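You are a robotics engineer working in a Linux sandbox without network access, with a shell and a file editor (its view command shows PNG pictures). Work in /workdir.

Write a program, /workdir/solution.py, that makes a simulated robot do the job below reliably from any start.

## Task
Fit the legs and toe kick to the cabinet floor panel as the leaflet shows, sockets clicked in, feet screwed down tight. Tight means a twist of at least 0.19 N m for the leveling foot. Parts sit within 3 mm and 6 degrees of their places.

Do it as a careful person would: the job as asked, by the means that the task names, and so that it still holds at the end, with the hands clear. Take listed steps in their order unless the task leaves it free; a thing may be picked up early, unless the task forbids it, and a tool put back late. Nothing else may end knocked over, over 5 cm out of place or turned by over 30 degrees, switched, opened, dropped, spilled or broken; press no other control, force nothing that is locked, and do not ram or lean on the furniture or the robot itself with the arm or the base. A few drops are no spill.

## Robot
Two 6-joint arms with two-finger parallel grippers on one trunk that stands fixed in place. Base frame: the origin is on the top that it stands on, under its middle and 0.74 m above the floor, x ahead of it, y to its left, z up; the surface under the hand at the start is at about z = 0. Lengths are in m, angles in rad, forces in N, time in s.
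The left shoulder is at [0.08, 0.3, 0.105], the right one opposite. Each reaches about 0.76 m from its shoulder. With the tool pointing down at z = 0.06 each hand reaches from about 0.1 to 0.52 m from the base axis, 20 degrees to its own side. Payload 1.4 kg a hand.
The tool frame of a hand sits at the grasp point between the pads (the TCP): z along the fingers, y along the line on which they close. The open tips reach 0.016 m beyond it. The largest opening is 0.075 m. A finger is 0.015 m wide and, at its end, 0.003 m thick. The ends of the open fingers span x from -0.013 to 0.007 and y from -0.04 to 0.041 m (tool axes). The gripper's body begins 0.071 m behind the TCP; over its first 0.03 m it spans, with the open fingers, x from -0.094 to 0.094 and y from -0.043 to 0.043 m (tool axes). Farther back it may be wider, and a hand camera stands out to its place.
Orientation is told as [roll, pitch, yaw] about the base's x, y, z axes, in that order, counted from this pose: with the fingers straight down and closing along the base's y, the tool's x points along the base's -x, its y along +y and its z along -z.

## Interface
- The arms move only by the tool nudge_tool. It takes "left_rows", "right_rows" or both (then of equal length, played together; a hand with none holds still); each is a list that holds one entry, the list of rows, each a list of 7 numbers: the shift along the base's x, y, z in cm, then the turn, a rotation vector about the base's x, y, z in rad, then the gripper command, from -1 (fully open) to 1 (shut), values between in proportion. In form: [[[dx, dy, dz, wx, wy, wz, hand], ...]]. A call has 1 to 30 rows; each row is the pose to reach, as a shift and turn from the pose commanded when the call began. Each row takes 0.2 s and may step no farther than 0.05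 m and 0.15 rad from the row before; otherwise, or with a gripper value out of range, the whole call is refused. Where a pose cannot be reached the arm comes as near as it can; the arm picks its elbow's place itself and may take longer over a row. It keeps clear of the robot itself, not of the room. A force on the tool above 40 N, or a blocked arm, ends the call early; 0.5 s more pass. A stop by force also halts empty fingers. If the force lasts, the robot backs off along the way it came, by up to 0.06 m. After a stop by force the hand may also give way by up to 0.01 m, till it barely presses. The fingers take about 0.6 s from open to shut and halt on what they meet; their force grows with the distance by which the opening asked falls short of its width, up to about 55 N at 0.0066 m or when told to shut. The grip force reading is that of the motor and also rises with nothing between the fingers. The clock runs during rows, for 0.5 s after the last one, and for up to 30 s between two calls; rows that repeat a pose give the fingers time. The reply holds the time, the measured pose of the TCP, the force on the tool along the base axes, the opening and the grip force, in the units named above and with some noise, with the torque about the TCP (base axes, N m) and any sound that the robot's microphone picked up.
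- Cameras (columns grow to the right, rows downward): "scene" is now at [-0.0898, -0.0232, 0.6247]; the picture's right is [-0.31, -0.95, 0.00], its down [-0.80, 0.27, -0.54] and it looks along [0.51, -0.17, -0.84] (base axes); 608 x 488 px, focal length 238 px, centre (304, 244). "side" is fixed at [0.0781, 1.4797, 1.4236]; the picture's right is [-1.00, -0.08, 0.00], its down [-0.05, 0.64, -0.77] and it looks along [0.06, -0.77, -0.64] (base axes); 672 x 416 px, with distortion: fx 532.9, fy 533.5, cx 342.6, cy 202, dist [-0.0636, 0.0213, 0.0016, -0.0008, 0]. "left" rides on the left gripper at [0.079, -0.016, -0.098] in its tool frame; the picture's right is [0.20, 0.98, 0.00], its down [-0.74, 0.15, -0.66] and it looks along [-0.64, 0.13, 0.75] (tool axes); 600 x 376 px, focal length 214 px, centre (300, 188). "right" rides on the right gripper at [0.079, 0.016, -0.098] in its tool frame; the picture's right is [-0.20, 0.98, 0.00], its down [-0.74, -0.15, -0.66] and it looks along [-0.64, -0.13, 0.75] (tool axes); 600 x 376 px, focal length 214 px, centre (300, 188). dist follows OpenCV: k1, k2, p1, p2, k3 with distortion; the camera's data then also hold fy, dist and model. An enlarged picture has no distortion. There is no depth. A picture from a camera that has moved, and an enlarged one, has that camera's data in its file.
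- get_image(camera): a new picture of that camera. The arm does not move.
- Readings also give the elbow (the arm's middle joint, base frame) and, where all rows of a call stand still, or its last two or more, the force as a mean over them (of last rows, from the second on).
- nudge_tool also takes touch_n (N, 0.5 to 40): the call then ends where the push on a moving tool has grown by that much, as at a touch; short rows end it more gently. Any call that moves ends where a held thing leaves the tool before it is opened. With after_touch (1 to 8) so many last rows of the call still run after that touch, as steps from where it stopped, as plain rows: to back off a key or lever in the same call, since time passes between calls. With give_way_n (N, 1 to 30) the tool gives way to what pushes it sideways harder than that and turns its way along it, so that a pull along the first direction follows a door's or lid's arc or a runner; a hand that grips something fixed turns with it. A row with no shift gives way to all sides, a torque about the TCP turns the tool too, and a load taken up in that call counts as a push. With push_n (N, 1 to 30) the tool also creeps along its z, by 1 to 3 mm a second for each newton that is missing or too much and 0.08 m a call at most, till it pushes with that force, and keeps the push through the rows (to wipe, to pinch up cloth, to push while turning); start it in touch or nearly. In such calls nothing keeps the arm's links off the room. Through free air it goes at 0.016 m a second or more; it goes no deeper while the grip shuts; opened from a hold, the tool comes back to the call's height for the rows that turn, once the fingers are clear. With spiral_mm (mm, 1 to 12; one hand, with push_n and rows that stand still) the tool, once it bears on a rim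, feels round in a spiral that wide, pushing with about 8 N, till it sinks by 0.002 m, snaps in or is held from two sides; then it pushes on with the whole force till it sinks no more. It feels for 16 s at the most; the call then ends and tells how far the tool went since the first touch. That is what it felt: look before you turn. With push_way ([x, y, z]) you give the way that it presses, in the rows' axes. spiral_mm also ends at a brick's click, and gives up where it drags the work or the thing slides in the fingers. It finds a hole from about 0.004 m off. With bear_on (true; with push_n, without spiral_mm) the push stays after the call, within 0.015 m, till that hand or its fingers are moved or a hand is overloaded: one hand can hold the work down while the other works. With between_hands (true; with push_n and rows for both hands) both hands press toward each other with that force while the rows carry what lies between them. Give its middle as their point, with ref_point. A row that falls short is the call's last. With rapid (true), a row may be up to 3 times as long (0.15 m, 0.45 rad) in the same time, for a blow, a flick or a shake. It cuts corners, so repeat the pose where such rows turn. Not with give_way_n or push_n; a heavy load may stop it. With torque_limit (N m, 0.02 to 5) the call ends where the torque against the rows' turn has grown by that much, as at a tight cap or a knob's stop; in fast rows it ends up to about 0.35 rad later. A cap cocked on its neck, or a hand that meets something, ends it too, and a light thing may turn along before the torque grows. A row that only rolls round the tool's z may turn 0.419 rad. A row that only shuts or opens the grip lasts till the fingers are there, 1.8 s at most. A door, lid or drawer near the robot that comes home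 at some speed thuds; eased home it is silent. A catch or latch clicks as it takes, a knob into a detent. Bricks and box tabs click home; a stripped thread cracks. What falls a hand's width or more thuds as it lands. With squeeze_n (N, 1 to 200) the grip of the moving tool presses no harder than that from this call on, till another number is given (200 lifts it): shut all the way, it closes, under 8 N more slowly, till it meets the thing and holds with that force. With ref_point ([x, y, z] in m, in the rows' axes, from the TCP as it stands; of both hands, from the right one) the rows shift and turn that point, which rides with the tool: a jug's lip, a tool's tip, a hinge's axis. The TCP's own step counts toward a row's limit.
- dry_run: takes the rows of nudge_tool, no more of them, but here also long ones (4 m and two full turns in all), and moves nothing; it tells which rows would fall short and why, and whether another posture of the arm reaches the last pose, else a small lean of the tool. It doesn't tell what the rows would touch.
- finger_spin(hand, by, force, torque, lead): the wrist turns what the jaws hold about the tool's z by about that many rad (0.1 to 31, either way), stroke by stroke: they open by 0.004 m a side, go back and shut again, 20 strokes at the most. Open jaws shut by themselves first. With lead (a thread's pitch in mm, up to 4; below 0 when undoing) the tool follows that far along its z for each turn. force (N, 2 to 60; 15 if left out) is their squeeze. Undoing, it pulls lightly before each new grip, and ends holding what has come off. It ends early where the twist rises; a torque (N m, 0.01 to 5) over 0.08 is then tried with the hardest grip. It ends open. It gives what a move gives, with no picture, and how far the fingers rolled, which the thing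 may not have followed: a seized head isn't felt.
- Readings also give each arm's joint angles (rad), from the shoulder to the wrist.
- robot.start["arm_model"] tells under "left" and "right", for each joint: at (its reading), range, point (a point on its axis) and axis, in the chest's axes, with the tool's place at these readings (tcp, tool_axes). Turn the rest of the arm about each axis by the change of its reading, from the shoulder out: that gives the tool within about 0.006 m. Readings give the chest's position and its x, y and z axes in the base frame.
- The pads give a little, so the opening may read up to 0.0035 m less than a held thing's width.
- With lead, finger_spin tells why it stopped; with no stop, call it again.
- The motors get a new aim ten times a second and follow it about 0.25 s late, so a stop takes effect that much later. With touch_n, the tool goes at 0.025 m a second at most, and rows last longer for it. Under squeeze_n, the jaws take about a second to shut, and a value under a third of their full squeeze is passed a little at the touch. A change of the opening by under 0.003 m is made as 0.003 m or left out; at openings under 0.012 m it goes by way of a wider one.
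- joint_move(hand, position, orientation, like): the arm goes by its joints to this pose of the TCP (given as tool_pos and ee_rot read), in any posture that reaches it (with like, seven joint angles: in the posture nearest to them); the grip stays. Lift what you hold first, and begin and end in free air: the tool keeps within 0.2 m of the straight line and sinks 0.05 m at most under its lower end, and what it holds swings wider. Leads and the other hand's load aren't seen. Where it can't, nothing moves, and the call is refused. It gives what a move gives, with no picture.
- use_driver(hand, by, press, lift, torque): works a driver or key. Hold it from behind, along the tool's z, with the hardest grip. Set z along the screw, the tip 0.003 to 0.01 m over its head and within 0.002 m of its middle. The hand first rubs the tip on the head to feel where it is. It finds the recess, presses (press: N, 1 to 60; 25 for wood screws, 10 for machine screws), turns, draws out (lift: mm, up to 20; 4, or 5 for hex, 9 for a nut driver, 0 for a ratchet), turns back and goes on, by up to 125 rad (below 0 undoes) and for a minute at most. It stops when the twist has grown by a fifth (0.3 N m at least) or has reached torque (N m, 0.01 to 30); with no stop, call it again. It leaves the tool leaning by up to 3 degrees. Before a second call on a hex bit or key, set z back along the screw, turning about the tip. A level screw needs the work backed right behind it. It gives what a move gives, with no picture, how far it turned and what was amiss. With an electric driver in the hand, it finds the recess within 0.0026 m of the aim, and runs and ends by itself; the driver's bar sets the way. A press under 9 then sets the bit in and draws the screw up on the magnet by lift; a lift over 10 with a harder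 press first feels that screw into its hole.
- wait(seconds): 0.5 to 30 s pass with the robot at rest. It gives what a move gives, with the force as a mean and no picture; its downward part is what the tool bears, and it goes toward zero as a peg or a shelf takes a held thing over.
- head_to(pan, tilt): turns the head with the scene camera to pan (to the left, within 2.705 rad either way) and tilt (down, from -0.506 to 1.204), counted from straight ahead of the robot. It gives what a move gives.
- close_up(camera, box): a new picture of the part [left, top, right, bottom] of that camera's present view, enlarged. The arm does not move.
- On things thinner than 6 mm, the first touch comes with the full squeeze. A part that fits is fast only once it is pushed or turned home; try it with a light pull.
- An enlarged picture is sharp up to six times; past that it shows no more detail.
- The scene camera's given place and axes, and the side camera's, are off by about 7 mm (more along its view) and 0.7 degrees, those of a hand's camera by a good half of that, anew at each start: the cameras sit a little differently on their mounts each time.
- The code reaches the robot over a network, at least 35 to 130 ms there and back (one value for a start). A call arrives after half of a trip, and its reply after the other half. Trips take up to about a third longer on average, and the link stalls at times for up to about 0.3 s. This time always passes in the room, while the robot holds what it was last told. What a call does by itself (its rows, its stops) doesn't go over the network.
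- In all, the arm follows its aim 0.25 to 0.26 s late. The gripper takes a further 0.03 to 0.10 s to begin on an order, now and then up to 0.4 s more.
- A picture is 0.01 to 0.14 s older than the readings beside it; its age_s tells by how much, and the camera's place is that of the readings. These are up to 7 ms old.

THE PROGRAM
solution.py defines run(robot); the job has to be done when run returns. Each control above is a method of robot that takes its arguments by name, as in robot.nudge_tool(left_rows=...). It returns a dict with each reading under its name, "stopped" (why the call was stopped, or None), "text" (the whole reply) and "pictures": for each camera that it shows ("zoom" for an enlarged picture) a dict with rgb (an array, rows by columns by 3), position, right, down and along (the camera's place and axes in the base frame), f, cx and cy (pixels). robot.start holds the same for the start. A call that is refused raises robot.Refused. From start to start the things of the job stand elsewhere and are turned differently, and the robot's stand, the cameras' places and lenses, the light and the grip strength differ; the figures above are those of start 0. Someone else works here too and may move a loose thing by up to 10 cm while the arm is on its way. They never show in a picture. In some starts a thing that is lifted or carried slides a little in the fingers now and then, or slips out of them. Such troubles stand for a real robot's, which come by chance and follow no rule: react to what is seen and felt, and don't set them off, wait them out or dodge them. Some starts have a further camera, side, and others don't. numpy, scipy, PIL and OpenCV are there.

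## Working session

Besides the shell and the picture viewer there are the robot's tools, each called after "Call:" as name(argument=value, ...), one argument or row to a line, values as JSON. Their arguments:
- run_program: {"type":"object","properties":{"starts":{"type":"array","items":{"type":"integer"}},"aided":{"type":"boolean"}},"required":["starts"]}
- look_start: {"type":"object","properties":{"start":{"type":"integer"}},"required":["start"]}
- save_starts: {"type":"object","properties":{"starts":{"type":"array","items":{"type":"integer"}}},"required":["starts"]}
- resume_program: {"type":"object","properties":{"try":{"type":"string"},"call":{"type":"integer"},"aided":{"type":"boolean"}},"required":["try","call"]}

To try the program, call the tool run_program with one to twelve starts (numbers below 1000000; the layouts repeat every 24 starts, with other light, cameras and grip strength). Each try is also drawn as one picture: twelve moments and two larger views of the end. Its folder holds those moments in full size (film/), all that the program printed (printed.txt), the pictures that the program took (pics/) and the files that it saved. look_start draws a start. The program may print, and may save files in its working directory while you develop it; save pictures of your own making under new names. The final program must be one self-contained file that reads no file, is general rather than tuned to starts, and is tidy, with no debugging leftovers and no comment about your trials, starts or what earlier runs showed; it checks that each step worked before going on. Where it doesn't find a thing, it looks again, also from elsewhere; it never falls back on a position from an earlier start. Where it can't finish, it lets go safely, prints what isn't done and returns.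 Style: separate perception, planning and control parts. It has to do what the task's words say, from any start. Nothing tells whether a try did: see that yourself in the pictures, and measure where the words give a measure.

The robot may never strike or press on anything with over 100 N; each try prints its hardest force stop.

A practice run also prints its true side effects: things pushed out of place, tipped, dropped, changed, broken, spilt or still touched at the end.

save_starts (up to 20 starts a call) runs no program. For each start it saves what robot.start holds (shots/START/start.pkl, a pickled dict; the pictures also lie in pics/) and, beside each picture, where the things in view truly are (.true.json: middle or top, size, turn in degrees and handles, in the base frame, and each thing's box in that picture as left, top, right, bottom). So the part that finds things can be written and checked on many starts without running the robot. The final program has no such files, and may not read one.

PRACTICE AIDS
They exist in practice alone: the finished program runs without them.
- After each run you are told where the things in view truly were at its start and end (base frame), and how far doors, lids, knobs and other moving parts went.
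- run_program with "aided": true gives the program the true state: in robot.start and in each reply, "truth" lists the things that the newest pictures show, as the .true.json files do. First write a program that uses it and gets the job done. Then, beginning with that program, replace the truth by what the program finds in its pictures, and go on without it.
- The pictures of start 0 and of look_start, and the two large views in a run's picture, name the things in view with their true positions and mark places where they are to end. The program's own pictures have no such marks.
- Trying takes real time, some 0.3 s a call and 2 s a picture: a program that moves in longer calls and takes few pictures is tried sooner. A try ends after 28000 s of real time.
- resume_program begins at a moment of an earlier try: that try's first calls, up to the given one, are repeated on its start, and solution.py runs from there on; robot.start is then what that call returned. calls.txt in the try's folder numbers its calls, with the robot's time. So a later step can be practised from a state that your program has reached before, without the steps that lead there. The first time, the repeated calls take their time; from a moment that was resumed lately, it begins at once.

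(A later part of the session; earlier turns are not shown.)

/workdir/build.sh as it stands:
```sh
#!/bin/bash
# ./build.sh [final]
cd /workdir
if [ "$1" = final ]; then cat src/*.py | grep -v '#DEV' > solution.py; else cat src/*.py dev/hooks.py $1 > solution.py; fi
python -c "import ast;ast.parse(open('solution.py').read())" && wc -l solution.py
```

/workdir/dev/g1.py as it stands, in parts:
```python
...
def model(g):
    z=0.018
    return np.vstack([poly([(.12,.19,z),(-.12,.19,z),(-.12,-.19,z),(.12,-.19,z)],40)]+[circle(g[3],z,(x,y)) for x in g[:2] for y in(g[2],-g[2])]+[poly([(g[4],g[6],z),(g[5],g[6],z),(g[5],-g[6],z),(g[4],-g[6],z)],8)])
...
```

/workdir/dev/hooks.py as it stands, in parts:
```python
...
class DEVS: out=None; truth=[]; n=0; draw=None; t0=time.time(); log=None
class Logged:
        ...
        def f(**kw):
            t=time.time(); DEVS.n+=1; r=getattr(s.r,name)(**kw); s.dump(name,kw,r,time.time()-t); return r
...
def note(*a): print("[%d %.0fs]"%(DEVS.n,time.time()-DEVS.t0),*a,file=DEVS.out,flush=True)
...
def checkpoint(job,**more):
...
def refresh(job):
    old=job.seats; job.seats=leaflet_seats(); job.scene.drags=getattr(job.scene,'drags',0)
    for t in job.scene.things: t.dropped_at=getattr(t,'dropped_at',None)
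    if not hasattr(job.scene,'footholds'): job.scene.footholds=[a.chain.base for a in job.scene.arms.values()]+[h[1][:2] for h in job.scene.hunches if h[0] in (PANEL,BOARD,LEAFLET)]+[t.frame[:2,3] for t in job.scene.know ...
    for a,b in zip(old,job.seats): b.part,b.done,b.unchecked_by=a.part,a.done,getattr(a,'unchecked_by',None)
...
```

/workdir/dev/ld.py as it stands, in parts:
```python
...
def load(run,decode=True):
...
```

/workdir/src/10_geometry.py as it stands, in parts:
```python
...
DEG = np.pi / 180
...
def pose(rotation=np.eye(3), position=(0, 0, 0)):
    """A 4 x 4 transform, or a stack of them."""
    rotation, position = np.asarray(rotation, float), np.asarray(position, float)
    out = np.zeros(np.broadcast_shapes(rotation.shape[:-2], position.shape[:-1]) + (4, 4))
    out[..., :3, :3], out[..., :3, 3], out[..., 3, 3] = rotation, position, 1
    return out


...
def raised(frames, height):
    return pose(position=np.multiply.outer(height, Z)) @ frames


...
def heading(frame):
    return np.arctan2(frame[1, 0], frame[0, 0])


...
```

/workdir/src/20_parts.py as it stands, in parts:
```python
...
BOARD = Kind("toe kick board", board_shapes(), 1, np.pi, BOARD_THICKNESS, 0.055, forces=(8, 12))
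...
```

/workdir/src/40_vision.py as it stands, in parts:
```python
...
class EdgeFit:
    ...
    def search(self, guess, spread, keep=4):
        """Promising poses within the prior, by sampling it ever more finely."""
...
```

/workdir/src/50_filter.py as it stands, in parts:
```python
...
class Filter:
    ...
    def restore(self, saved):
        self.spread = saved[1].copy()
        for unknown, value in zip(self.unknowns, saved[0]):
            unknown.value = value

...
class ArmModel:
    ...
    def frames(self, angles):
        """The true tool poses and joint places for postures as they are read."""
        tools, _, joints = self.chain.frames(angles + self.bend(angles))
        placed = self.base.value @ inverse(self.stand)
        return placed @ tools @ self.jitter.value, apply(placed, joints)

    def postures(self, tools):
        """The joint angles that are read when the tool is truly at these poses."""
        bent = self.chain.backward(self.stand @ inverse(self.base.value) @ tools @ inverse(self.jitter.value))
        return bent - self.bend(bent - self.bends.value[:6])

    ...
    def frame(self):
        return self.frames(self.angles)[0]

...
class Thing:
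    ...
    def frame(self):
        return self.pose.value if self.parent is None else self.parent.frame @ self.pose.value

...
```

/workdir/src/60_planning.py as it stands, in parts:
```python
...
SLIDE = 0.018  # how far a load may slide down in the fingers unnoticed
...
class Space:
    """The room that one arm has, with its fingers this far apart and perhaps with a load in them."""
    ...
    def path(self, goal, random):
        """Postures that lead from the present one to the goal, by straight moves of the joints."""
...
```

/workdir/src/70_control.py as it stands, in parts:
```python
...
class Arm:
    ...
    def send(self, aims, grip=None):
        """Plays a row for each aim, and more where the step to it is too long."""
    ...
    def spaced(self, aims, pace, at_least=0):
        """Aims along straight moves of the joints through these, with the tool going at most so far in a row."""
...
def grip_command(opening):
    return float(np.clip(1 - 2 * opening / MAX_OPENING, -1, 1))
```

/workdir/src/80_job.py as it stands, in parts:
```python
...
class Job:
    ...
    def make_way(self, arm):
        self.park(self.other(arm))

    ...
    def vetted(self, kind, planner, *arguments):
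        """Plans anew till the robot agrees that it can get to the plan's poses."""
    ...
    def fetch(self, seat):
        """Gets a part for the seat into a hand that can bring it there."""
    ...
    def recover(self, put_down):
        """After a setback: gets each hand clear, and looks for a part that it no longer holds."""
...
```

View /workdir/pics/a.png

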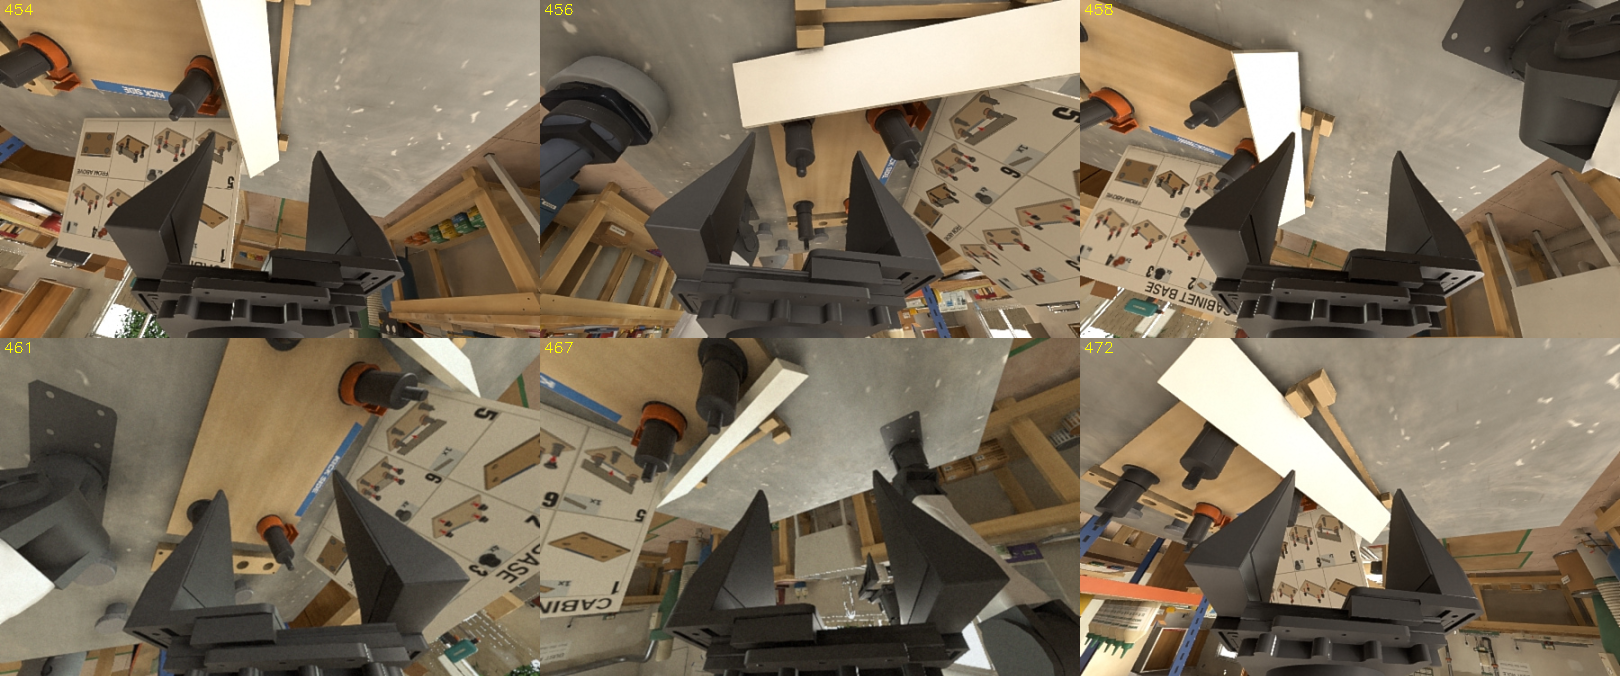

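```bash
cd /workdir && cat dev/mkr.sh; ls runs/085_start240 | grep ck_ | tr '\n' ' '; cat src/60_planning.py; sed -n 150,215p src/50_filter.py
```

```text
#!/bin/bash
# mkr.sh RUN CALL NSEATS
cat > /workdir/dev/r.py <<F

def run(robot):
    job,more=restore(robot,'$1',$2); refresh(job)
    for a in job.scene.arms.values(): a.colour_gains=getattr(a,'colour_gains',np.ones(3))
    for seat in job.seats[:${3:-99}]:
        if not seat.done and not job.persist(lambda: job.complete(seat)): break
    if ${3:-99}>20: job.persist(job.withdraw,4)
    print([s.kind.name for s in job.seats[:${3:-99}] if not s.done])
F
cd /workdir; ./build.sh dev/r.py
ck_0.pkl ck_107.pkl ck_139.pkl ck_20.pkl ck_203.pkl ck_234.pkl ck_295.pkl ck_323.pkl ck_352.pkl ck_38.pkl ck_381.pkl ck_429.pkl ck_467.pkl ck_502.pkl ck_511.pkl ck_527.pkl ck_562.pkl ck_598.pkl ck_631.pkl ck_664.pkl ck_695.pkl ck_732.pkl ck_76.pkl 

# ======================================================================================
# Planning: free space, paths and viewpoints
# ======================================================================================

FAR = 0.05
TRAVEL_MARGIN = 0.018
SLIDE = 0.018  # how far a load may slide down in the fingers unnoticed
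JOINT_WEIGHTS = np.array([1.0, 1.0, 1.0, 0.5, 0.5, 0.3])
WRIST = 9


def remoteness(postures, others):
    """How far each posture is from the nearest of the others."""
    return np.min(length((postures[:, None] - np.reshape(others, (-1, 6))) * JOINT_WEIGHTS), axis=1, initial=np.inf)


def link_spheres(joints):
    """Spheres along the upper arm, the forearm and, from the index WRIST on, the wrist."""
    spans = [(1, 2, (0.15, 0.4, 0.7, 1.0), 0.04), (2, 3, (0.2, 0.4, 0.6, 0.8, 1.0), 0.04), (3, 4, (0.5, 1.0), 0.04)]
    centres = [(1 - t) * joints[..., a, :] + t * joints[..., b, :] for a, b, ts, _ in spans for t in ts]
    return np.stack(centres, axis=-2), np.array([radius for _, _, ts, radius in spans for _ in ts])


def arm_spheres(arm, postures, on_tool):
    tools, joints = arm.frames(postures)
    centres, radii = link_spheres(joints)
    return np.concatenate([centres, apply(tools, on_tool[:, :3])], axis=-2), np.r_[radii, on_tool[:, 3]]


class Space:
    """The room that one arm has, with its fingers this far apart and perhaps with a load in them."""

    def __init__(self, scene, hand, opening, load=None, but=(), extra=(), alone=False, slide=0.0):
        self.arm, self.on_tool, self.refusals = scene.arms[hand], hand_spheres(opening), scene.refusals[hand]
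        if load:
            skin = load.shape.skin()
            skin = apply(load.pose.value, np.vstack([skin, skin[skin[:, 2] < 0.015] - slide * Z]))
            self.on_tool = np.vstack([self.on_tool, np.c_[skin, np.zeros(len(skin))]])
        self.bodies = [(TABLE, pose()), (SURROUNDINGS, scene.site), (MAST, pose())] + list(extra)
        self.bodies += scene.bodies(but=[load, *but])
        self.bases, self.daring = [arm.base.value for arm in scene.arms.values()], 9 * MM * min(scene.whim, 2)
        other = next(arm for arm in scene.arms.values() if arm is not self.arm)
        self.other = None if alone else arm_spheres(other, other.angles, hand_spheres(other.opening)[-24:])

    def clearances(self, postures):
        """For each posture, the gap to each body, counted up to FAR."""
        centres, radii = arm_spheres(self.arm, postures, self.on_tool)
        gaps = [self.gap(shape, frame, centres[:, 1:], radii[1:]) for shape, frame in self.bodies]
        gaps.append(self.own_gap(centres, radii))
        if self.other:
            gaps.append(self.sphere_gap(centres, radii, self.other[0][None], self.other[1] + 0.01))
        return np.minimum(np.transpose(gaps), FAR)

    def own_gap(self, centres, radii):
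        """The gap from the hand to the arms' bases and to its upper arm."""
        gaps = [self.gap(ARM_BASE, frame, centres[:, WRIST:], radii[WRIST:]) for frame in self.bases]
        gaps.append(self.sphere_gap(centres[:, WRIST + 2:], radii[WRIST + 2:], centres[:, :3], radii[:3]))
        return np.min(gaps, axis=0)

    @staticmethod
    def gap(shape, frame, centres, radii):
        near = length(centres - apply(frame, shape.middle)) < shape.radius + radii + FAR
        gaps = np.full(near.shape, FAR + radii.max())
        if near.any():
            gaps[near] = shape.distance(apply(inverse(frame), centres[near]))
        return (gaps - radii).min(axis=1)

    @staticmethod
    def sphere_gap(centres, radii, others, other_radii):
        gaps = [length(centres - others[:, k:k + 1]) - radii - radius for k, radius in enumerate(other_radii)]
        return np.min(gaps, axis=(0, 2))

    def path(self, goal, random):
        """Postures that lead from the present one to the goal, by straight moves of the joints."""
        ends = np.array([self.arm.angles, goal])
        end_gaps, end_tools = self.clearances(ends), self.arm.frames(ends)[0]

        def free(postures, margin):
            away = length(self.arm.frames(postures)[0][:, None, :3, 3] - end_tools[:, :3, 3])
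            needed = np.minimum(margin, (end_gaps - 1.5 * MM + 0.15 * away[..., None]).min(axis=1))
            return np.all(self.clearances(postures) >= needed, axis=1)

        def free_between(a, b, margin):
            return free(np.linspace(a, b, 3 + int(length((b - a) * JOINT_WEIGHTS) / 0.03)), margin).all()

        if free_between(*ends, TRAVEL_MARGIN):
            return [goal]
        for margin, count in ((TRAVEL_MARGIN, 400), (TRAVEL_MARGIN, 1500), (0.6 * TRAVEL_MARGIN, 3000)):
            nodes = self.detours(ends, count, random)
            nodes = np.vstack([ends, nodes[free(nodes, margin + 3 * MM)][:250]])
            route = shortest_route(nodes, lambda a, b: free_between(a, b, margin))
            if route:
                return route
        raise Setback("no free path")

    def detours(self, ends, count, random):
        """Reachable postures scattered round the straight way, mostly above it."""
        between = ends[0] + np.clip(random.uniform(-0.2, 1.2, (count, 1)), 0, 1) * (ends[1] - ends[0])
        tools = self.arm.frames(between)[0]
        scatter = random.normal(size=(count, 6)) * (0.07, 0.07, 0.05, 0.2, 0.2, 0.5) + (0, 0, 0.05, 0, 0, 0)
        scatter *= random.uniform(0.3, 1.3, (count, 1))
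        postures = self.arm.postures(pose(rot(scatter[:, 3:]) @ tools[:, :3, :3], tools[:, :3, 3] + scatter[:, :3]))
        return postures[(self.arm.chain.slack(postures) > 0.08) & (remoteness(postures, self.refusals) > 0.2)]


def shortest_route(nodes, is_free):
    """A chain of short links from the first node to the second, with its corners cut where they can be.

    Only the links that it would use are tested; nodes whose links turn out blocked are shunned ever more.
    """
    costs = length((nodes[:, None] - nodes) * JOINT_WEIGHTS) ** 2.5 + 0.02
    link_is_free = functools.cache(lambda a, b: is_free(nodes[a], nodes[b]))
    for _ in range(400):
        before = dijkstra(costs, indices=0, return_predecessors=True)[1]
        if before[1] < 0:
            break
        route = [1]
        while route[0]:
            route.insert(0, before[route[0]])
        blocked = [link for link in zip(route, route[1:]) if not link_is_free(*link)]
        for link in blocked:
            costs[link] = costs[link[::-1]] = np.inf
            costs[:, link] *= 1.3
        if not blocked:
            kept = [0]
            while kept[-1] != 1:
                kept.append(next(node for node in route[::-1] if link_is_free(kept[-1], node)))
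            return list(nodes[kept[1:]])
    return None


def tool_over(arm, bearing, reach, height, tilt=0.0, roll=0.0):
    """Tool poses in polar terms about the arm's base; the tilt leans the fingers outward."""
    place = pose(rot(-np.multiply.outer(tilt, Y)), np.multiply.outer(reach, X) + np.multiply.outer(height, Z))
    return arm.stand @ spin(bearing) @ place @ spin(roll) @ pose(TOOL_DOWN)


def viewpoints(scene, hand):
    """Free postures high over the table, not leaning far back, drawn at random; and the camera's poses there."""
    arm = scene.arms[hand]
    draws = scene.random.uniform((-1.9, 0.12, 0.15, -0.1, -1.7), (1.9, 0.33, 0.26, 0.7, 1.7), (900, 5))
    postures = arm.postures(tool_over(arm, *draws.T))
    postures = postures[(arm.chain.slack(postures) > 0.1) & (postures[:, 1] > -0.5)]
    postures = postures[remoteness(postures, scene.refusals[hand]) > 0.2]
    gaps = Space(scene, hand, MAX_OPENING, extra=[(UNSEEN, pose())], alone=not scene.board.held).clearances(postures)
    postures = postures[(gaps.min(axis=1) > TRAVEL_MARGIN) & (gaps[:, -1] > 0.04 * scene.board.held)]
    return postures, arm.frames(postures)[0] @ arm.mount.value


def in_plain_view(picture, points):
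    """Which of these points, in the camera's frame, lie well inside the picture and away from the fingers."""
    columns, rows = np.moveaxis(picture.pixels(points) / picture.size, -1, 0)
    return picture.shows(points, 25) & ((rows < 0.42) | (abs(columns - 0.5) > 0.3) & (rows < 0.7))


def viewpoints_on_cells(scene, hand, picture, wanted):
    """Postures from which the hand's camera shows much of the wanted cells, each with its worth."""
    arm, (postures, cameras) = scene.arms[hand], viewpoints(scene, hand)
    points = apply(inverse(cameras), CELLS + 0.025 * Z)
    steep = length(CELLS[:, :2] - cameras[:, None, :2, 3]) < 1.5 * cameras[:, None, 2, 3]
    sharp = np.clip((0.5 - length(points)) / 0.12, 0, 1)
    novelty = np.clip(remoteness(postures, scene.viewpoints[hand]), 0.1, 0.6)
    effort = (1 + 0.15 * remoteness(postures, arm.angles)) / novelty
    likely = np.argsort(-((in_plain_view(picture, points) * steep * sharp) @ wanted) / effort)[:12]
    return [((scene.cells_in_sight(arm, cameras[k], picture) > 0.9) * sharp[k] @ wanted / effort[k], hand, postures[k])
            for k in likely]


def viewpoints_on_end(scene, hand, picture, end):
    """Postures from which the hand's camera shows this end of the board from the side, each with its worth.

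    A fitted post in the same picture adds to it, since it ties the picture to the panel.
    """
    def worth(k):
        shown = EdgeFit(picture, None, scene.blockers(arm, cameras[k], scene.board)).unblocked(points[k])
        legs = [len(EdgeFit(picture, POST.probe, scene.blockers(arm, cameras[k], post))
                    .edges(inverse(cameras[k]) @ post.frame, most=90)) for post in posts]
        return worths[k] * shown.mean() ** 2 * (25 + max(legs, default=0))

    arm, (postures, cameras) = scene.arms[hand], viewpoints(scene, hand)
    upright = apply(end, np.linspace(BOARD_END.high, BOARD_END.high * (1, 1, 0.2), 8))
    posts = [post for post in scene.all(POST) if post.fitted and length(post.frame[:3, 3] - upright[-1]) < 0.12]
    points, sights = apply(inverse(cameras), upright), upright.mean(axis=0) - cameras[:, :3, 3]
    worths = in_plain_view(picture, points).all(axis=1) * np.sqrt(abs(sights @ end[:3, 0])) / length(sights) ** 2
    worths *= length(np.cross(sights, end[:3, 1])) / length(sights) / (1 + 0.1 * remoteness(postures, arm.angles))
    return [(worth(k), hand, postures[k]) for k in np.argsort(-worths)[:20] if worths[k]]
        per_joint = np.c_[np.cross(axes, tool[:3, 3] - joints), axes].T
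        arm = Belief(tool)
        arm.slope[:, self.bends.span] = np.c_[per_joint, (per_joint * self.chain.weight_torques(self.angles))[:, 1:]]
        return self.base.belief() @ Belief(inverse(self.stand)) @ arm @ self.jitter.belief()

    def camera(self):
        return self.belief() @ self.mount.belief()


class Thing:
    """One part.  Its pose is kept relative to what carries it: the room, the panel or a hand."""

    def __init__(self, kind, estimate):
        self.kind, self.estimate, self.pose = kind, estimate, estimate.unknown()
        self.last_seen, self.dropped_at, self.sightings = None, None, 0
        self.forget()

    def put(self, parent, frame, spread):
        """Sets the pose in the parent's frame; the spread is given in that frame's axes."""
        self.parent, self.misses, self.in_stand = parent, 0, False
        self.estimate.reset(self.pose, frame, spread)

    def forget(self):
        if self.known and (self.sightings > 2 or self.kind is BOARD):
            self.last_seen = self.frame[:3, 3] * (1, 1, 0)
        self.put(None, None, np.zeros((6, 6)))
        self.sightings = 0
        self.fitted, self.spin_known = False, self.kind not in (SOCKET, CLIP, POST)

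    def loosen(self, spread):
        self.estimate.loosen(self.pose, spread)

    def loosen_lengthwise(self, distance):
        along = np.r_[self.pose.value[:3, 1], 0, 0, 0]
        self.loosen(np.outer(along, along) * distance ** 2)

    def leeway(self):
        """The spread by which it may have been pushed about, or have slid in the fingers."""
        if self.held:
            pivot = lever(self.pose.value[:3, 3] - PAD)
            return pivot @ variances(4 * MM, 0.4 * MM, 4 * MM, 1.2 * DEG, 7 * DEG, 4 * DEG) @ pivot.T
        rocking = (2 * MM, 1.5 * DEG, 1.5 * DEG) if self.fitted else (0.2 * MM, 0.1 * DEG, 0.1 * DEG)
        return variances(4 * MM, 4 * MM, rocking, (1.5 if self.shape.radius > 0.1 else 6) * DEG)

    @property
    def held(self):
        return isinstance(self.parent, ArmModel)

    @property
    def on_edge(self):
        return lean(self.frame) > 60 * DEG

    @property
    def known(self):
        return self.pose.value is not None and (self.parent is None or self.parent.known)

    @property
    def shape(self):
        return self.kind.shape if self.spin_known else self.kind.probe

    @property
    def frame(self):
        return self.pose.value if self.parent is None else self.parent.frame @ self.pose.value

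    def belief(self):
        return self.pose.belief() if self.parent is None else self.parent.belief() @ self.pose.belief()
```

```bash
cd /workdir && cat src/40_vision.py; cat src/75_joints.py | sed -n 1,130p
```

```text
# ======================================================================================
# Perception: edge models in single pictures.  Poses here are in the camera's frame.
# ======================================================================================

class Picture:
    def __init__(self, rgb, focal, centre):
        self.rgb, self.focal, self.centre = rgb, focal, np.asarray(centre, float)
        self.size = np.array(rgb.shape[1::-1])
        self.smooth = cv2.GaussianBlur(rgb.astype(np.float32), (0, 0), 0.8)
        self.light = cv2.GaussianBlur(self.smooth.mean(axis=2), (0, 0), 3) + 20
        self.noise, self.fields = None, {}
        self.fields[0] = self.thin_edges()

    @classmethod
    def of(cls, data, gains=1.0):
        return cls(data["rgb"] * np.float32(gains), data["f"], (data["cx"] - 0.5, data["cy"] - 0.5))

    def thin_edges(self):
        """Per pixel: the doubled-angle direction of the edge there, with a length that saturates at 1."""
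        dx, dy = (cv2.Sobel(self.smooth, cv2.CV_32F, *order, scale=0.125) for order in ((1, 0), (0, 1)))
        xx, yy, xy = (dx * dx).mean(axis=2), (dy * dy).mean(axis=2), (dx * dy).mean(axis=2)
        slope, doubled = np.sqrt(xx + yy), np.arctan2(2 * xy, xx - yy)
        contrast = slope / self.light
        self.noise = max(0.008, 2.2 * np.percentile(contrast, 35))
        across = np.dstack([np.cos(doubled / 2), np.sin(doubled / 2)])
        grid = np.dstack(np.meshgrid(*map(np.arange, self.size)))
        crest = (slope >= self.sample(slope, grid + across)) & (slope > self.sample(slope, grid - across))
        weight = crest * contrast ** 4 / (contrast ** 4 + self.noise ** 4)
        return np.dstack([weight * np.cos(doubled), weight * np.sin(doubled)]).astype(np.float32)

    def field(self, blur):
        if blur not in self.fields:
            self.fields[blur] = cv2.GaussianBlur(self.fields[0], (0, 0), blur) * np.float32(2.5 * blur)
        return self.fields[blur]

    @staticmethod
    def sample(image, pixels, border=cv2.BORDER_REPLICATE):
        pixels = np.clip(pixels, -1e3, 1e4).astype(np.float32)
        return cv2.remap(image, pixels[..., 0], pixels[..., 1], cv2.INTER_LINEAR, borderMode=border)

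    def pixels(self, points):
        return points[..., :2] / np.maximum(points[..., 2:], 1e-3) * self.focal + self.centre

    def rays(self, pixels):
        return np.c_[(np.asarray(pixels, float) - self.centre) / self.focal, np.ones(len(pixels))]

    def shows(self, points, border=4):
        pixels = self.pixels(points)
        return (points[..., 2] > 0.03) & np.all((pixels > border) & (pixels < self.size - 1 - border), axis=-1)

    def trace(self, frames, edges):
        """Where edge samples fall in the picture, and their directions there."""
        points = apply(frames, edges[:, :3])
        tangents = edges[:, 3:] @ np.swapaxes(frames[..., :3, :3], -1, -2)
        along = tangents[..., :2] * points[..., 2:] - points[..., :2] * tangents[..., 2:]
        return points, self.pixels(points), along / (length(along)[..., None] + 1e-12)

    def agreement(self, frames, edges, blur):
        """For each of a stack of poses and each sample: 1 on an edge that runs its way, 0 on none."""
        _, pixels, along = self.trace(frames, edges)
        field = self.sample(self.field(blur), pixels, cv2.BORDER_CONSTANT)
        a, b = along[..., 0], along[..., 1]
        return np.clip(field[..., 0] * (b * b - a * a) - field[..., 1] * 2 * a * b, -0.5, 1.0)

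    def crossings(self, pixels, along, reach):
        """Signed distances to the edges that cross each sample's normal; infinite where there is none."""
        normals = np.c_[along[:, 1], -along[:, 0]]
        steps = np.arange(-reach - 2, reach + 3)
        line = pixels[:, None] + steps[:, None] * normals[:, None]
        profile = np.mean([self.sample(self.smooth, line + k * along[:, None]) for k in range(-2, 3)], axis=0)
        slope = np.sqrt(np.mean((profile[:, 2:] - profile[:, :-2]) ** 2, axis=2)) / 2
        before, here, after = slope[:, :-2], slope[:, 1:-1], slope[:, 2:]
        grain = self.noise * self.sample(self.light, pixels[:, None])
        least = np.maximum(0.7 * grain, 0.25 * here.max(axis=1)[:, None])
        offsets = steps[2:-2] + 0.5 * (before - after) / np.minimum(before - 2 * here + after, -1e-9)
        return normals, np.where((here >= before) & (here > after) & (here > least), offsets, np.inf)

    def blue_only(self):
        red, green, blue = np.moveaxis(self.smooth, 2, 0)
        blueness = np.clip(((blue - red) / (blue + red + 20) - 0.08) / 0.12, 0, 1) * (blue > green)
        closed = cv2.morphologyEx(blueness.astype(np.float32), cv2.MORPH_CLOSE, np.ones((7, 7)))
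        return Picture(np.dstack([200 * closed] * 3).astype(np.uint8), self.focal, self.centre)

    def colours_at(self, points):
        return self.sample(self.smooth, self.pixels(points)[None])[0]

    def orange_at(self, points):
        red, green, _ = self.colours_at(points).T
        return (red - green) / (red + green + 10)

    def straight_lines(self, shortest):
        crests = (length(self.fields[0]) > 0.6).astype(np.uint8)
        lines = cv2.HoughLinesP(crests, 1, 0.5 * DEG, shortest // 2, minLineLength=shortest, maxLineGap=3)
        lines = np.zeros((0, 2, 2)) if lines is None else lines.reshape(-1, 2, 2).astype(float)
        return lines[np.argsort(-length(lines[:, 0] - lines[:, 1]))]


class Match:
    """A fitted pose, the information that the picture gives about it, and how well the edges agree."""

    def __init__(self, frame, information, pull, quality, count, surprise):
        self.frame, self.information, self.pull = frame, information, pull
        self.quality, self.count, self.surprise = quality, count, surprise

    @property
    def merit(self):
        return self.quality - 0.002 * self.surprise


class EdgeFit:
    """Fits one shape to one picture.  Blockers are (shape, pose, margin) of what may stand in front of it."""

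    def __init__(self, picture, shape, blockers=()):
        self.picture, self.shape, self.blockers = picture, shape, blockers

    def unblocked(self, points):
        seen = self.picture.shows(points)
        for shape, frame, margin in self.blockers:
            if not seen.any():
                break
            middle = apply(frame, shape.middle)[0]
            if length(np.cross(points[seen], middle) / length(points[seen])[:, None]).min() < shape.radius + margin:
                back = inverse(frame)
                seen[seen] = ~shape.hides(back[:3, 3], apply(back, points[seen]), margin)
        return seen

    def edges(self, frame, most=260):
        edges = self.shape.edges_from(inverse(frame)[:3, 3])
        edges = edges[self.unblocked(apply(frame, edges[:, :3]))]
        return edges[np.linspace(0, len(edges) - 1, min(most, len(edges))).astype(int)]

    def quality(self, frame, blur=1.0):
        edges = self.edges(frame)
        return (self.picture.agreement(frame[None], edges, blur).mean(), len(edges)) if len(edges) else (0.0, 0)

    def gradients(self, frame, points, normals):
        """How far each sample moves along its normal, in pixels, per unit step of the pose."""
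        sideways = np.c_[normals, -(normals * points[:, :2]).sum(axis=1) / points[:, 2]]
        sideways *= self.picture.focal / points[:, 2:]
        return np.c_[sideways, np.cross(points - frame[:3, 3], sideways)]

    def search(self, guess, spread, keep=4):
        """Promising poses within the prior, by sampling it ever more finely."""
        edges = self.edges(guess, 120)
        points, _, along = self.picture.trace(guess, edges)
        gradients = self.gradients(guess, points, np.c_[along[:, 1], -along[:, 0]])
        blur = np.sqrt(np.mean(np.sum(gradients @ spread * gradients, axis=1)))
        if blur < 1.0:
            return [guess]
        random, root, width = np.random.default_rng(0), np.linalg.cholesky(spread), 1.2
        parents, count = np.zeros((1, 6)), int(np.clip(150 * blur, 400, 2500))
        while True:
            draws = parents[np.arange(count) % len(parents)]
            draws[len(parents):] += width * random.normal(size=(count - len(parents), 6))
            level = float(np.clip(np.round(0.3 * blur * width), 1, 8))
            scores = self.picture.agreement(nudged(guess, draws @ root.T), edges, level).mean(axis=1)
            parents = draws[np.argsort(0.002 * np.sum(draws ** 2, axis=1) - scores)[:count // 16]]
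            width *= 0.55
            if blur * width < 0.6:
                break
        chosen = []
        for step in parents @ root.T:
            if len(chosen) < keep and all(np.abs(gradients @ (step - other)).mean() > 1.5 for other in chosen):
                chosen.append(step)
        return [nudged(guess, step) for step in chosen]

    def refine(self, frame, guess, spread):
        prior = np.linalg.inv(spread)
        for reach in (5, 3, 2):
            edges = self.edges(frame)
            if len(edges) < 12:
                return None
            points, pixels, along = self.picture.trace(frame, edges)
            normals, offsets = self.picture.crossings(pixels, along, reach)
            gradients = self.gradients(frame, points, normals)
            noise = (0.4 ** 2 + (0.15 * MM * self.picture.focal / points[:, 2]) ** 2) * max(1.0, len(edges) / 40)
            away, step = difference(frame, guess), np.zeros(6)
            for _ in range(4):
                errors = offsets - (gradients @ step)[:, None]
                errors = errors[np.arange(len(edges)), np.abs(errors).argmin(axis=1)]
                weights = 1 / (1 + (errors / (0.45 * reach)) ** 2) ** 2 / noise
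                errors = np.where(np.isfinite(errors), errors, 0)
                information, pull = (gradients.T * weights) @ gradients, gradients.T @ (weights * errors)
                change = np.linalg.solve(information + prior, pull - prior @ (away + step))
                step += change
            frame = nudged(frame, step)
        away = difference(frame, guess)
        return Match(frame, information, pull - information @ change, *self.quality(frame), away @ prior @ away)

    def best(self, guess, spread):
        if len(self.edges(guess)) < 12:
            return None
        spread = spread + variances([0.02 * MM] * 3, [0.01 * DEG] * 3)
        matches = [self.refine(start, guess, spread) for start in [guess] + self.search(guess, spread)]
        return max(filter(None, matches), key=lambda match: match.merit, default=None)

    def best_spin(self, frame, period):
        """The turn about the pose's own axis at which the edges agree best, if it stands out."""
        turns = np.arange(-period / 2, period / 2, 3 * DEG)
        scores = np.array([self.quality(frame @ spin(turn), 1.5)[0] for turn in turns])
        return turns[scores.argmax()] if scores.max() - np.median(scores) > 0.035 else None

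    def end_edges(self, frame):
        """The samples that run across the length of a shape that is long in y."""
        edges = self.edges(frame, most=10 ** 4)
        return edges[abs(edges[:, 4]) < 0.5]

    def best_slide(self, frame):
        """The shift along its length at which the shape's ends agree best, if it stands out."""
        ends, slides = self.end_edges(frame), np.arange(-30, 30, 0.25) * MM
        if len(ends) < 8:
            return None
        scores = self.picture.agreement(frame @ pose(position=np.outer(slides, Y)), ends, 1.5).mean(axis=1)
        best = scores.argmax()
        rival = scores[abs(slides - slides[best]) > 2.5 * MM].max()
        self.scores = np.round([scores[best], rival], 2)  #DEV
        return slides[best] if scores[best] > max(0.5, rival + 0.18) else None

    def slot_spin(self, frame):
        """The turn that puts a clip's slot where the picture is orange outside the ring, if it stands out."""
        slot = np.vstack([solid.edges()[:, :3] for solid in CLIP.shape.solids[2:]])
        slot += 0.15 * (slot.mean(axis=0) - slot)
        least = 0.68 * np.median(self.picture.orange_at(apply(frame, ring(0.0225, RING_HEIGHT))))
        turns, back, scores = np.arange(-180, 180, 4) * DEG, inverse(frame), []
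        for points in apply(frame @ spin(turns), slot):
            telling = self.unblocked(points) & ~CLIP.probe.hides(back[:3, 3], apply(back, 2 * points), 1 * MM)
            scores.append(np.mean(telling * np.where(self.picture.orange_at(points) > least, 1, -1)))
        best = np.argmax(scores)
        rival = np.max(scores, where=abs(wrapped(turns - turns[best])) > 50 * DEG, initial=0)
        self.scores = np.round([scores[best], rival], 2)  #DEV
        return turns[best] if scores[best] > 0.15 + rival else None


def on_plane(picture, camera, pixels, height):
    """Where the sight lines through the pixels meet a level plane; camera is its pose in the room."""
    rays = picture.rays(pixels) @ camera[:3, :3].T
    return camera[:3, 3] + rays * ((height - camera[2, 3]) / np.minimum(rays[:, 2:], -1e-3))


def scan_patches(fit, camera, rests, centres, size):
    """Poses in the room, best first, at which the shape may lie in one of its resting poses on square patches."""
    view, found = inverse(camera), []
    offsets = np.arange(-size / 2, size / 2, 2.5 * MM)
    grid = pose(position=np.array(list(itertools.product(offsets, offsets, [0.0]))))
    for centre, rest in itertools.product(centres, rests):
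        middle = shift(*centre) @ rest
        edges = fit.shape.edges_from((inverse(middle) @ camera)[:3, 3])
        edges = edges[::1 + len(edges) // 70]
        scores = fit.picture.agreement(view @ grid @ middle, edges, 1.5).mean(axis=1)
        if scores.max() > 0.25:
            found.append((scores.max(), grid[scores.argmax()] @ middle))
    return [frame for _, frame in sorted(found, key=lambda item: -item[0])]


def scan_lines(fit, camera, rails, inside):
    """Poses in the room, best first, that lay a long level edge of the shape on a straight line in the picture.

    A rail is a resting pose that puts such an edge along the y axis, with that edge's height.
    """
    view, found = inverse(camera), []
    slides = pose(position=np.outer(np.arange(-0.2, 0.2, 4 * MM), Y))
    for line, (rest, height) in itertools.product(fit.picture.straight_lines(36)[:70], rails):
        ends = on_plane(fit.picture, camera, line, height)
        run, middle = ends[1] - ends[0], ends.mean(axis=0)
        if not inside(middle) or length(run) > 0.45:
            continue
        for sense in (-1, 1):
            rail = shift(*middle[:2]) @ spin(np.arctan2(-sense * run[0], sense * run[1]))
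            edges = fit.shape.edges_from((inverse(rail @ rest) @ camera)[:3, 3])[::2]
            if len(edges):
                frames = rail @ slides @ rest
                scores = fit.picture.agreement(view @ frames, edges, 2.0).mean(axis=1)
                found.append((scores.max(), frames[scores.argmax()]))
    return [frame for _, frame in sorted(found, key=lambda item: -item[0])]


def scan_label(blue, camera):
    """Poses in the room at which the panel may lie, going by its blue label, which the lettering may cut in two."""
    count, regions = cv2.connectedComponents((blue.rgb[..., 0] > 100).astype(np.uint8))
    pieces = [on_plane(blue, camera, np.argwhere(regions == region)[:, ::-1], PANEL_TOP) for region in range(1, count)]
    pieces = [piece[:, :2] for piece in pieces if len(piece) > 40 and length(piece).max() < 0.8]
    found = []
    for pair in itertools.combinations_with_replacement(pieces, 2):
        middle, sides, angle = cv2.minAreaRect((np.vstack(pair) / MM).astype(np.float32))
        if 130 < max(sides) < 300 and 8 < min(sides) < 50:
            across = angle * DEG + (np.pi / 2 if sides[0] > sides[1] else 0)
            found += [shift(*np.multiply(middle, MM)) @ spin(across + turn) @ shift(-0.109) for turn in (0, np.pi)]
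    return found


# ======================================================================================
# Control: making the joints
# ======================================================================================

JOLT = variances(0.3 * MM, 0.3 * MM, 0, 0, 0, 0.1 * DEG)


class Joint:
    """Puts the part that an arm holds over a seat into it."""

    BEATS = np.arange(24)
    SWELL = np.r_[np.linspace(0.2, 1, 20), 0.8, 0.4, 0, 0]
    CIRCLING = np.c_[np.cos(1.05 * BEATS), np.sin(1.05 * BEATS), 0 * BEATS]
    STIR = 2.6 * SWELL[:, None] * CIRCLING
    WAG = 2.5 * DEG * np.outer(SWELL * np.sin(0.65 * BEATS), Z)
    ROCK = 2.5 * DEG * SWELL[::-1, None] * CIRCLING

    def __init__(self, arm, seat, turn, look=lambda: None):
        self.arm, self.part, self.seat, self.turn, self.look = arm, arm.load, seat, turn, look

    @property
    def home(self):
        return self.arm.scene.panel.frame @ self.seat.on_panel @ self.turn

    @property
    def height(self):
        return self.part.frame[2, 3] - self.home[2, 3]

    @property
    def offset(self):
        return (self.part.frame[:3, 3] - self.home[:3, 3]) * (1, 1, 0)

    @property
    def sunk(self):
        note("   at", 1e3 * difference(self.part.frame, raised(self.home, self.seat.depth)))  #DEV
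        return self.seat.depth - self.height

    def tool(self, height, offset=np.zeros(3), turn=np.zeros(3)):
        """The tool's poses with the part so high over its place, and shifted and turned."""
        steps = np.broadcast_arrays(offset + np.multiply.outer(height, Z), turn)
        return nudged(self.home, np.concatenate(steps, axis=-1)) @ inverse(self.part.pose.value)

    def rehearse(self):
        """Makes the downward stroke just short of the rim till the arm hits its mark, and looks from there."""
        for _ in range(3):
            miss = self.arm.descend(self.tool(self.seat.depth + 6 * MM))
            if length(miss[:2]) < 1.1 * MM and abs(miss[2]) < 1.5 * MM:
                break
        self.look()

    def stir(self, offset, force, width=1.0):
        self.arm.send(self.arm.pushing(self.tool(self.height - 1 * MM, offset, self.WAG), force, width * self.STIR))
        self.arm.scene.panel.loosen(4 * JOLT)

    def enter(self, attempt):
        """Sets the part on the opening and, unless it sinks in at once, stirs it about there under a light push.

        Each attempt aims a little elsewhere and stirs wider.
        """
        arm, aside = self.arm, attempt * 0.35 * MM * spin(2.4 * attempt)[:3, 0]
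        arm.descend(self.tool(self.seat.depth - self.seat.lead_in, aside), self.seat.lead_in + 0.02, free=False)
        arm.scene.panel.loosen(JOLT)
        if self.sunk < 4.8 * MM:
            heights = self.height - np.array([0, 1, 2, 2]) * MM
            arm.send(arm.pushing(self.tool(heights, self.offset), np.array([3, 5, 5, 5])))
        if self.sunk < 3.8 * MM:
            self.stir(aside, 5.0, 1 + 0.25 * attempt)
        return self.sunk > 2.4 * MM

    def line_up(self):
        """The clips leave the board free along its length: it is eased up and down till it is right there too."""
        for _ in range(4):
            self.look()
            note("   lined up", 1e3 * difference(self.part.frame, self.home), true_board())  #DEV
            if abs(self.offset @ self.home[:3, 1]) < 0.8 * MM or self.height > 6 * MM:
                return
            self.arm.descend(self.tool(3 * MM), 0.010)
            self.arm.lower(self.tool(0.0))

    def press(self, force):
        arm = self.arm
        arm.heard = ""
        with contextlib.suppress(Stopped):
            arm.lower(self.tool(0.0))
            arm.send(arm.pushing(self.tool(np.zeros(8)), force * np.array([2, 4, 6, 7, 8, 8, 8, 8]) / 8))
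            note("   true", true_near(self.part.kind, self.home[:3, 3]))  #DEV
            if "snap" in arm.heard:  # it may have clicked in askew, so it is rocked flat
                arm.send(arm.pushing(self.tool(0.0, turn=self.ROCK), 0.8 * force))
            note("   true", true_near(self.part.kind, self.home[:3, 3]))  #DEV
            arm.send(arm.pushing(self.tool(np.zeros(3)), force * np.array([3, 2, 1]) / 4))
        arm.send(arm.postures(self.tool(np.zeros(2), self.offset)))
        note("   pushed", force, 1e3 * difference(self.part.frame, self.home), arm.heard)  #DEV

    def push_home(self):
        """Pushes the part ever harder, as long as it is in its opening.  Returns whether it is to stay there.

        A foot that sticks half way is left to settle, since pulling it off might take the post along.
        """
        for force in self.part.kind.forces:
            self.press(force)
            if "snap" in self.arm.heard if self.seat.clicks else self.height < 3.5 * MM:
                return True
            self.look()
            if length(self.offset * self.seat.guided) > 3 * MM or self.sunk < 2 * MM:
                break
            if self.height < 1.3 * MM and lean(self.part.frame) < 3 * DEG:
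                return True
            self.stir(np.zeros(3), 6.0)
        return self.part.kind is FOOT and self.height < self.seat.depth / 2

    def make(self):
        for attempt in range(5):
            self.rehearse()
            if self.enter(attempt) and self.push_home():
                return self.line_up() if self.part.kind is BOARD else None
            self.arm.rise(self.sunk + 0.012)
            if self.arm.adrift:
                self.arm.anchor(self.arm.model.angles)
            self.look()
        raise DeadEnd(f"the {self.part.kind.name} doesn't go in")


class Thread:
    """Screws a foot down its stud stroke by stroke, in short steps near the end, till the wrist feels it tight."""

    TIGHT = 0.28
    GAP = 0.072
```

```bash
cd /workdir && cat > dev/fall.py <<'E'

def let_fall(job,share):
    sc=job.scene; seat=job.seats[10]; job.fetch(seat); arm=job.arms[job.carry.hand]; job.make_way(arm)
    carry=job.vetted(BOARD,plan_carry,arm.hand,arm.load,sc.panel.frame@seat.on_panel)
    space=Space(sc,arm.hand,arm.model.opening,arm.load,slide=SLIDE)
    vias=space.path(arm.postures(raised(carry.goal,BOARD.rise)@carry.grip),sc.random)
    aims=arm.spaced(vias,0.035); k=max(1,int(round(share*len(aims))))
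    note('PATH',len(vias),len(aims),k,[np.round(1e3*(f@arm.load.pose.value)[:3,3]).astype(int).tolist() for f in arm.model.frames(np.array(vias))[0]])
    arm.send(aims[:k]); at=arm.load.frame
    arm.send(np.array([arm.aim]*4),grip_command(0.016)); arm.send(np.array([arm.aim]*4),1.0)
    print('let fall at',round(share,2),np.round(1e3*at[:3,3]).astype(int),round(heading(at)/DEG))
def run(robot):
    import os,re
    n=int(re.search(r'(\d+)_start',os.getcwd())[1]) if re.search(r'(\d+)_start',os.getcwd()) else int(time.time())
    job,more=restore(robot,'085_start240',429); refresh(job); job.scene.random=np.random.default_rng(n)
    let_fall(job,0.08+0.87*((n*0.618034)%1))
    checkpoint(job); job.recover(False)
    print([ {k:t[k] for k in t if k!='name'} for t in DEVS.truth if t['name']==BOARD.name], job.scene.board.known)
E
./build.sh dev/fall.py; sed -n 428,431p runs/085_start240/calls.txt | cut -c1-100
```

```text
2776 solution.py
428 690.3 s nudge_tool
429 690.3 s get_image
430 692.5 s nudge_tool
431 697.1 s nudge_tool
```

Call:
resume_program(
  try="085_start240",
  call=429,
  aided=true,
)

```text
start 240: the program ran to its end; ended at 764 s after 35 calls; force stops 0; side effects: none; picture: runs/086_start240/film.png
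truly, at the start (base frame, m): leg post middle [0.21, -0.425, 0.057], turned -90.0 degrees; leg post middle [0.28, -0.425, 0.057], turned -90.0 degrees; leg post middle [0.35, -0.425, 0.057], turned -90.0 degrees; leg post middle [0.42, -0.425, 0.057], turned -90.0 degrees; kick board clip middle [0.378, 0.135, 0.015], turned -83.0 degrees; kick board clip middle [0.415, 0.277, 0.015], turned -80.0 degrees; toe kick board middle [0.365, 0.08, 0.042], turned 0.0 degrees; leg socket middle [0.184, 0.14, 0.019], turned -96.0 degrees; leveling foot middle [0.099, -0.442, 0.02], turned -119.0 degrees; leg socket middle [0.146, 0.218, 0.019], turned -83.0 degrees; leveling foot middle [0.138, -0.596, 0.02], turned -50.0 degrees; leg socket middle [0.268, 0.155, 0.019], turned -68.0 degrees; leveling foot middle [0.275, -0.509, 0.02], turned -80.0 degrees; leg socket middle [0.248, 0.296, 0.019], turned -22.0 degrees; leveling foot middle [0.387, -0.517, 0.02], turned -59.0 degrees; screw box middle [0.358, -0.891, 0.238], turned -86.0 degrees
truly, at the end (base frame, m): leg post middle [0.225, -0.305, 0.075], turned -91.0 degrees; leg post middle [0.227, -0.038, 0.076], turned -32.0 degrees; leg post middle [0.355, -0.304, 0.075], turned -90.0 degrees; leg post middle [0.355, -0.035, 0.075], turned -29.0 degrees; kick board clip middle [0.369, -0.304, 0.037], turned -90.0 degrees; kick board clip middle [0.369, -0.034, 0.037], turned -90.0 degrees; toe kick board middle [0.334, 0.052, 0.043], turned 19.0 degrees; leg socket middle [0.355, -0.305, 0.027], turned 150.0 degrees; leveling foot middle [0.099, -0.442, 0.02], turned -119.0 degrees; leg socket middle [0.225, -0.305, 0.027], turned -151.0 degrees; leveling foot middle [0.138, -0.596, 0.02], turned -50.0 degrees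; leg socket middle [0.225, -0.035, 0.028], turned -92.0 degrees; leveling foot middle [0.275, -0.509, 0.02], turned -80.0 degrees; leg socket middle [0.355, -0.035, 0.027], turned -150.0 degrees; leveling foot middle [0.387, -0.517, 0.02], turned -59.0 degrees; cabinet floor panel middle [0.3, -0.17, 0.009], turned -90.0 degrees
let fall at 0.21 [330  93 138] -61
[{'centre': [0.334, 0.052, 0.043], 'size': [0.38, 0.012, 0.076], 'yaw': 19.0, 'tilt': 47, 'foot_top_z': [0.001, 0.084]}] False
```

Call:
resume_program(
  try="085_start240",
  call=429,
  aided=true,
)

```text
start 240: the program ran to its end; ended at 765 s after 37 calls; force stops 0; side effects: none; picture: runs/087_start240/film.png
truly, at the start (base frame, m): leg post middle [0.21, -0.425, 0.057], turned -90.0 degrees; leg post middle [0.28, -0.425, 0.057], turned -90.0 degrees; leg post middle [0.35, -0.425, 0.057], turned -90.0 degrees; leg post middle [0.42, -0.425, 0.057], turned -90.0 degrees; kick board clip middle [0.378, 0.135, 0.015], turned -83.0 degrees; kick board clip middle [0.415, 0.277, 0.015], turned -80.0 degrees; toe kick board middle [0.365, 0.08, 0.042], turned 0.0 degrees; leg socket middle [0.184, 0.14, 0.019], turned -96.0 degrees; leveling foot middle [0.099, -0.442, 0.02], turned -119.0 degrees; leg socket middle [0.146, 0.218, 0.019], turned -83.0 degrees; leveling foot middle [0.138, -0.596, 0.02], turned -50.0 degrees; leg socket middle [0.268, 0.155, 0.019], turned -68.0 degrees; leveling foot middle [0.275, -0.509, 0.02], turned -80.0 degrees; leg socket middle [0.248, 0.296, 0.019], turned -22.0 degrees; leveling foot middle [0.387, -0.517, 0.02], turned -59.0 degrees; screw box middle [0.358, -0.891, 0.238], turned -86.0 degrees
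truly, at the end (base frame, m): leg post middle [0.225, -0.305, 0.075], turned -91.0 degrees; leg post middle [0.225, -0.035, 0.075], turned -32.0 degrees; leg post middle [0.355, -0.304, 0.075], turned -90.0 degrees; leg post middle [0.355, -0.035, 0.075], turned -29.0 degrees; kick board clip middle [0.369, -0.304, 0.037], turned -90.0 degrees; kick board clip middle [0.369, -0.034, 0.037], turned -90.0 degrees; toe kick board middle [0.461, -0.03, 0.033], turned 98.0 degrees; leg socket middle [0.355, -0.305, 0.027], turned 150.0 degrees; leveling foot middle [0.099, -0.442, 0.02], turned -119.0 degrees; leg socket middle [0.225, -0.305, 0.027], turned -151.0 degrees; leveling foot middle [0.138, -0.596, 0.02], turned -50.0 degrees; leg socket middle [0.225, -0.035, 0.027], turned -92.0 degrees; leveling foot middle [0.275, -0.509, 0.02], turned -80.0 degrees; leg socket middle [0.355, -0.035, 0.027], turned -150.0 degrees; leveling foot middle [0.387, -0.517, 0.02], turned -59.0 degrees; cabinet floor panel middle [0.3, -0.17, 0.009], turned -90.0 degrees
let fall at 0.75 [447 -32 167] -5
[{'centre': [0.461, -0.03, 0.033], 'size': [0.38, 0.012, 0.076], 'yaw': 98.0, 'tilt': 46, 'foot_top_z': [0.0, 0.066]}] False
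```

Call:
resume_program(
  try="085_start240",
  call=429,
  aided=true,
)

```text
start 240: the program ran to its end; ended at 765 s after 36 calls; force stops 0; side effects: none; picture: runs/088_start240/film.png
truly, at the start (base frame, m): leg post middle [0.21, -0.425, 0.057], turned -90.0 degrees; leg post middle [0.28, -0.425, 0.057], turned -90.0 degrees; leg post middle [0.35, -0.425, 0.057], turned -90.0 degrees; leg post middle [0.42, -0.425, 0.057], turned -90.0 degrees; kick board clip middle [0.378, 0.135, 0.015], turned -83.0 degrees; kick board clip middle [0.415, 0.277, 0.015], turned -80.0 degrees; toe kick board middle [0.365, 0.08, 0.042], turned 0.0 degrees; leg socket middle [0.184, 0.14, 0.019], turned -96.0 degrees; leveling foot middle [0.099, -0.442, 0.02], turned -119.0 degrees; leg socket middle [0.146, 0.218, 0.019], turned -83.0 degrees; leveling foot middle [0.138, -0.596, 0.02], turned -50.0 degrees; leg socket middle [0.268, 0.155, 0.019], turned -68.0 degrees; leveling foot middle [0.275, -0.509, 0.02], turned -80.0 degrees; leg socket middle [0.248, 0.296, 0.019], turned -22.0 degrees; leveling foot middle [0.387, -0.517, 0.02], turned -59.0 degrees; screw box middle [0.358, -0.891, 0.238], turned -86.0 degrees
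truly, at the end (base frame, m): leg post middle [0.225, -0.305, 0.075], turned -91.0 degrees; leg post middle [0.225, -0.035, 0.075], turned -32.0 degrees; leg post middle [0.355, -0.304, 0.075], turned -90.0 degrees; leg post middle [0.355, -0.035, 0.075], turned -30.0 degrees; kick board clip middle [0.369, -0.304, 0.037], turned -90.0 degrees; kick board clip middle [0.37, -0.032, 0.037], turned -81.0 degrees; toe kick board middle [0.297, 0.046, 0.022], turned 81.0 degrees; leg socket middle [0.355, -0.305, 0.027], turned 150.0 degrees; leveling foot middle [0.099, -0.442, 0.02], turned -119.0 degrees; leg socket middle [0.225, -0.305, 0.027], turned -151.0 degrees; leveling foot middle [0.138, -0.596, 0.02], turned -50.0 degrees; leg socket middle [0.225, -0.035, 0.027], turned -92.0 degrees; leveling foot middle [0.275, -0.509, 0.02], turned -80.0 degrees; leg socket middle [0.355, -0.035, 0.027], turned -150.0 degrees; leveling foot middle [0.387, -0.517, 0.02], turned -59.0 degrees; cabinet floor panel middle [0.3, -0.17, 0.009], turned -90.0 degrees
let fall at 0.42 [369  10 157] -50
[{'centre': [0.297, 0.046, 0.022], 'size': [0.38, 0.012, 0.076], 'yaw': 81.0, 'tilt': 91, 'foot_top_z': [0.0, 0.044]}] False
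```

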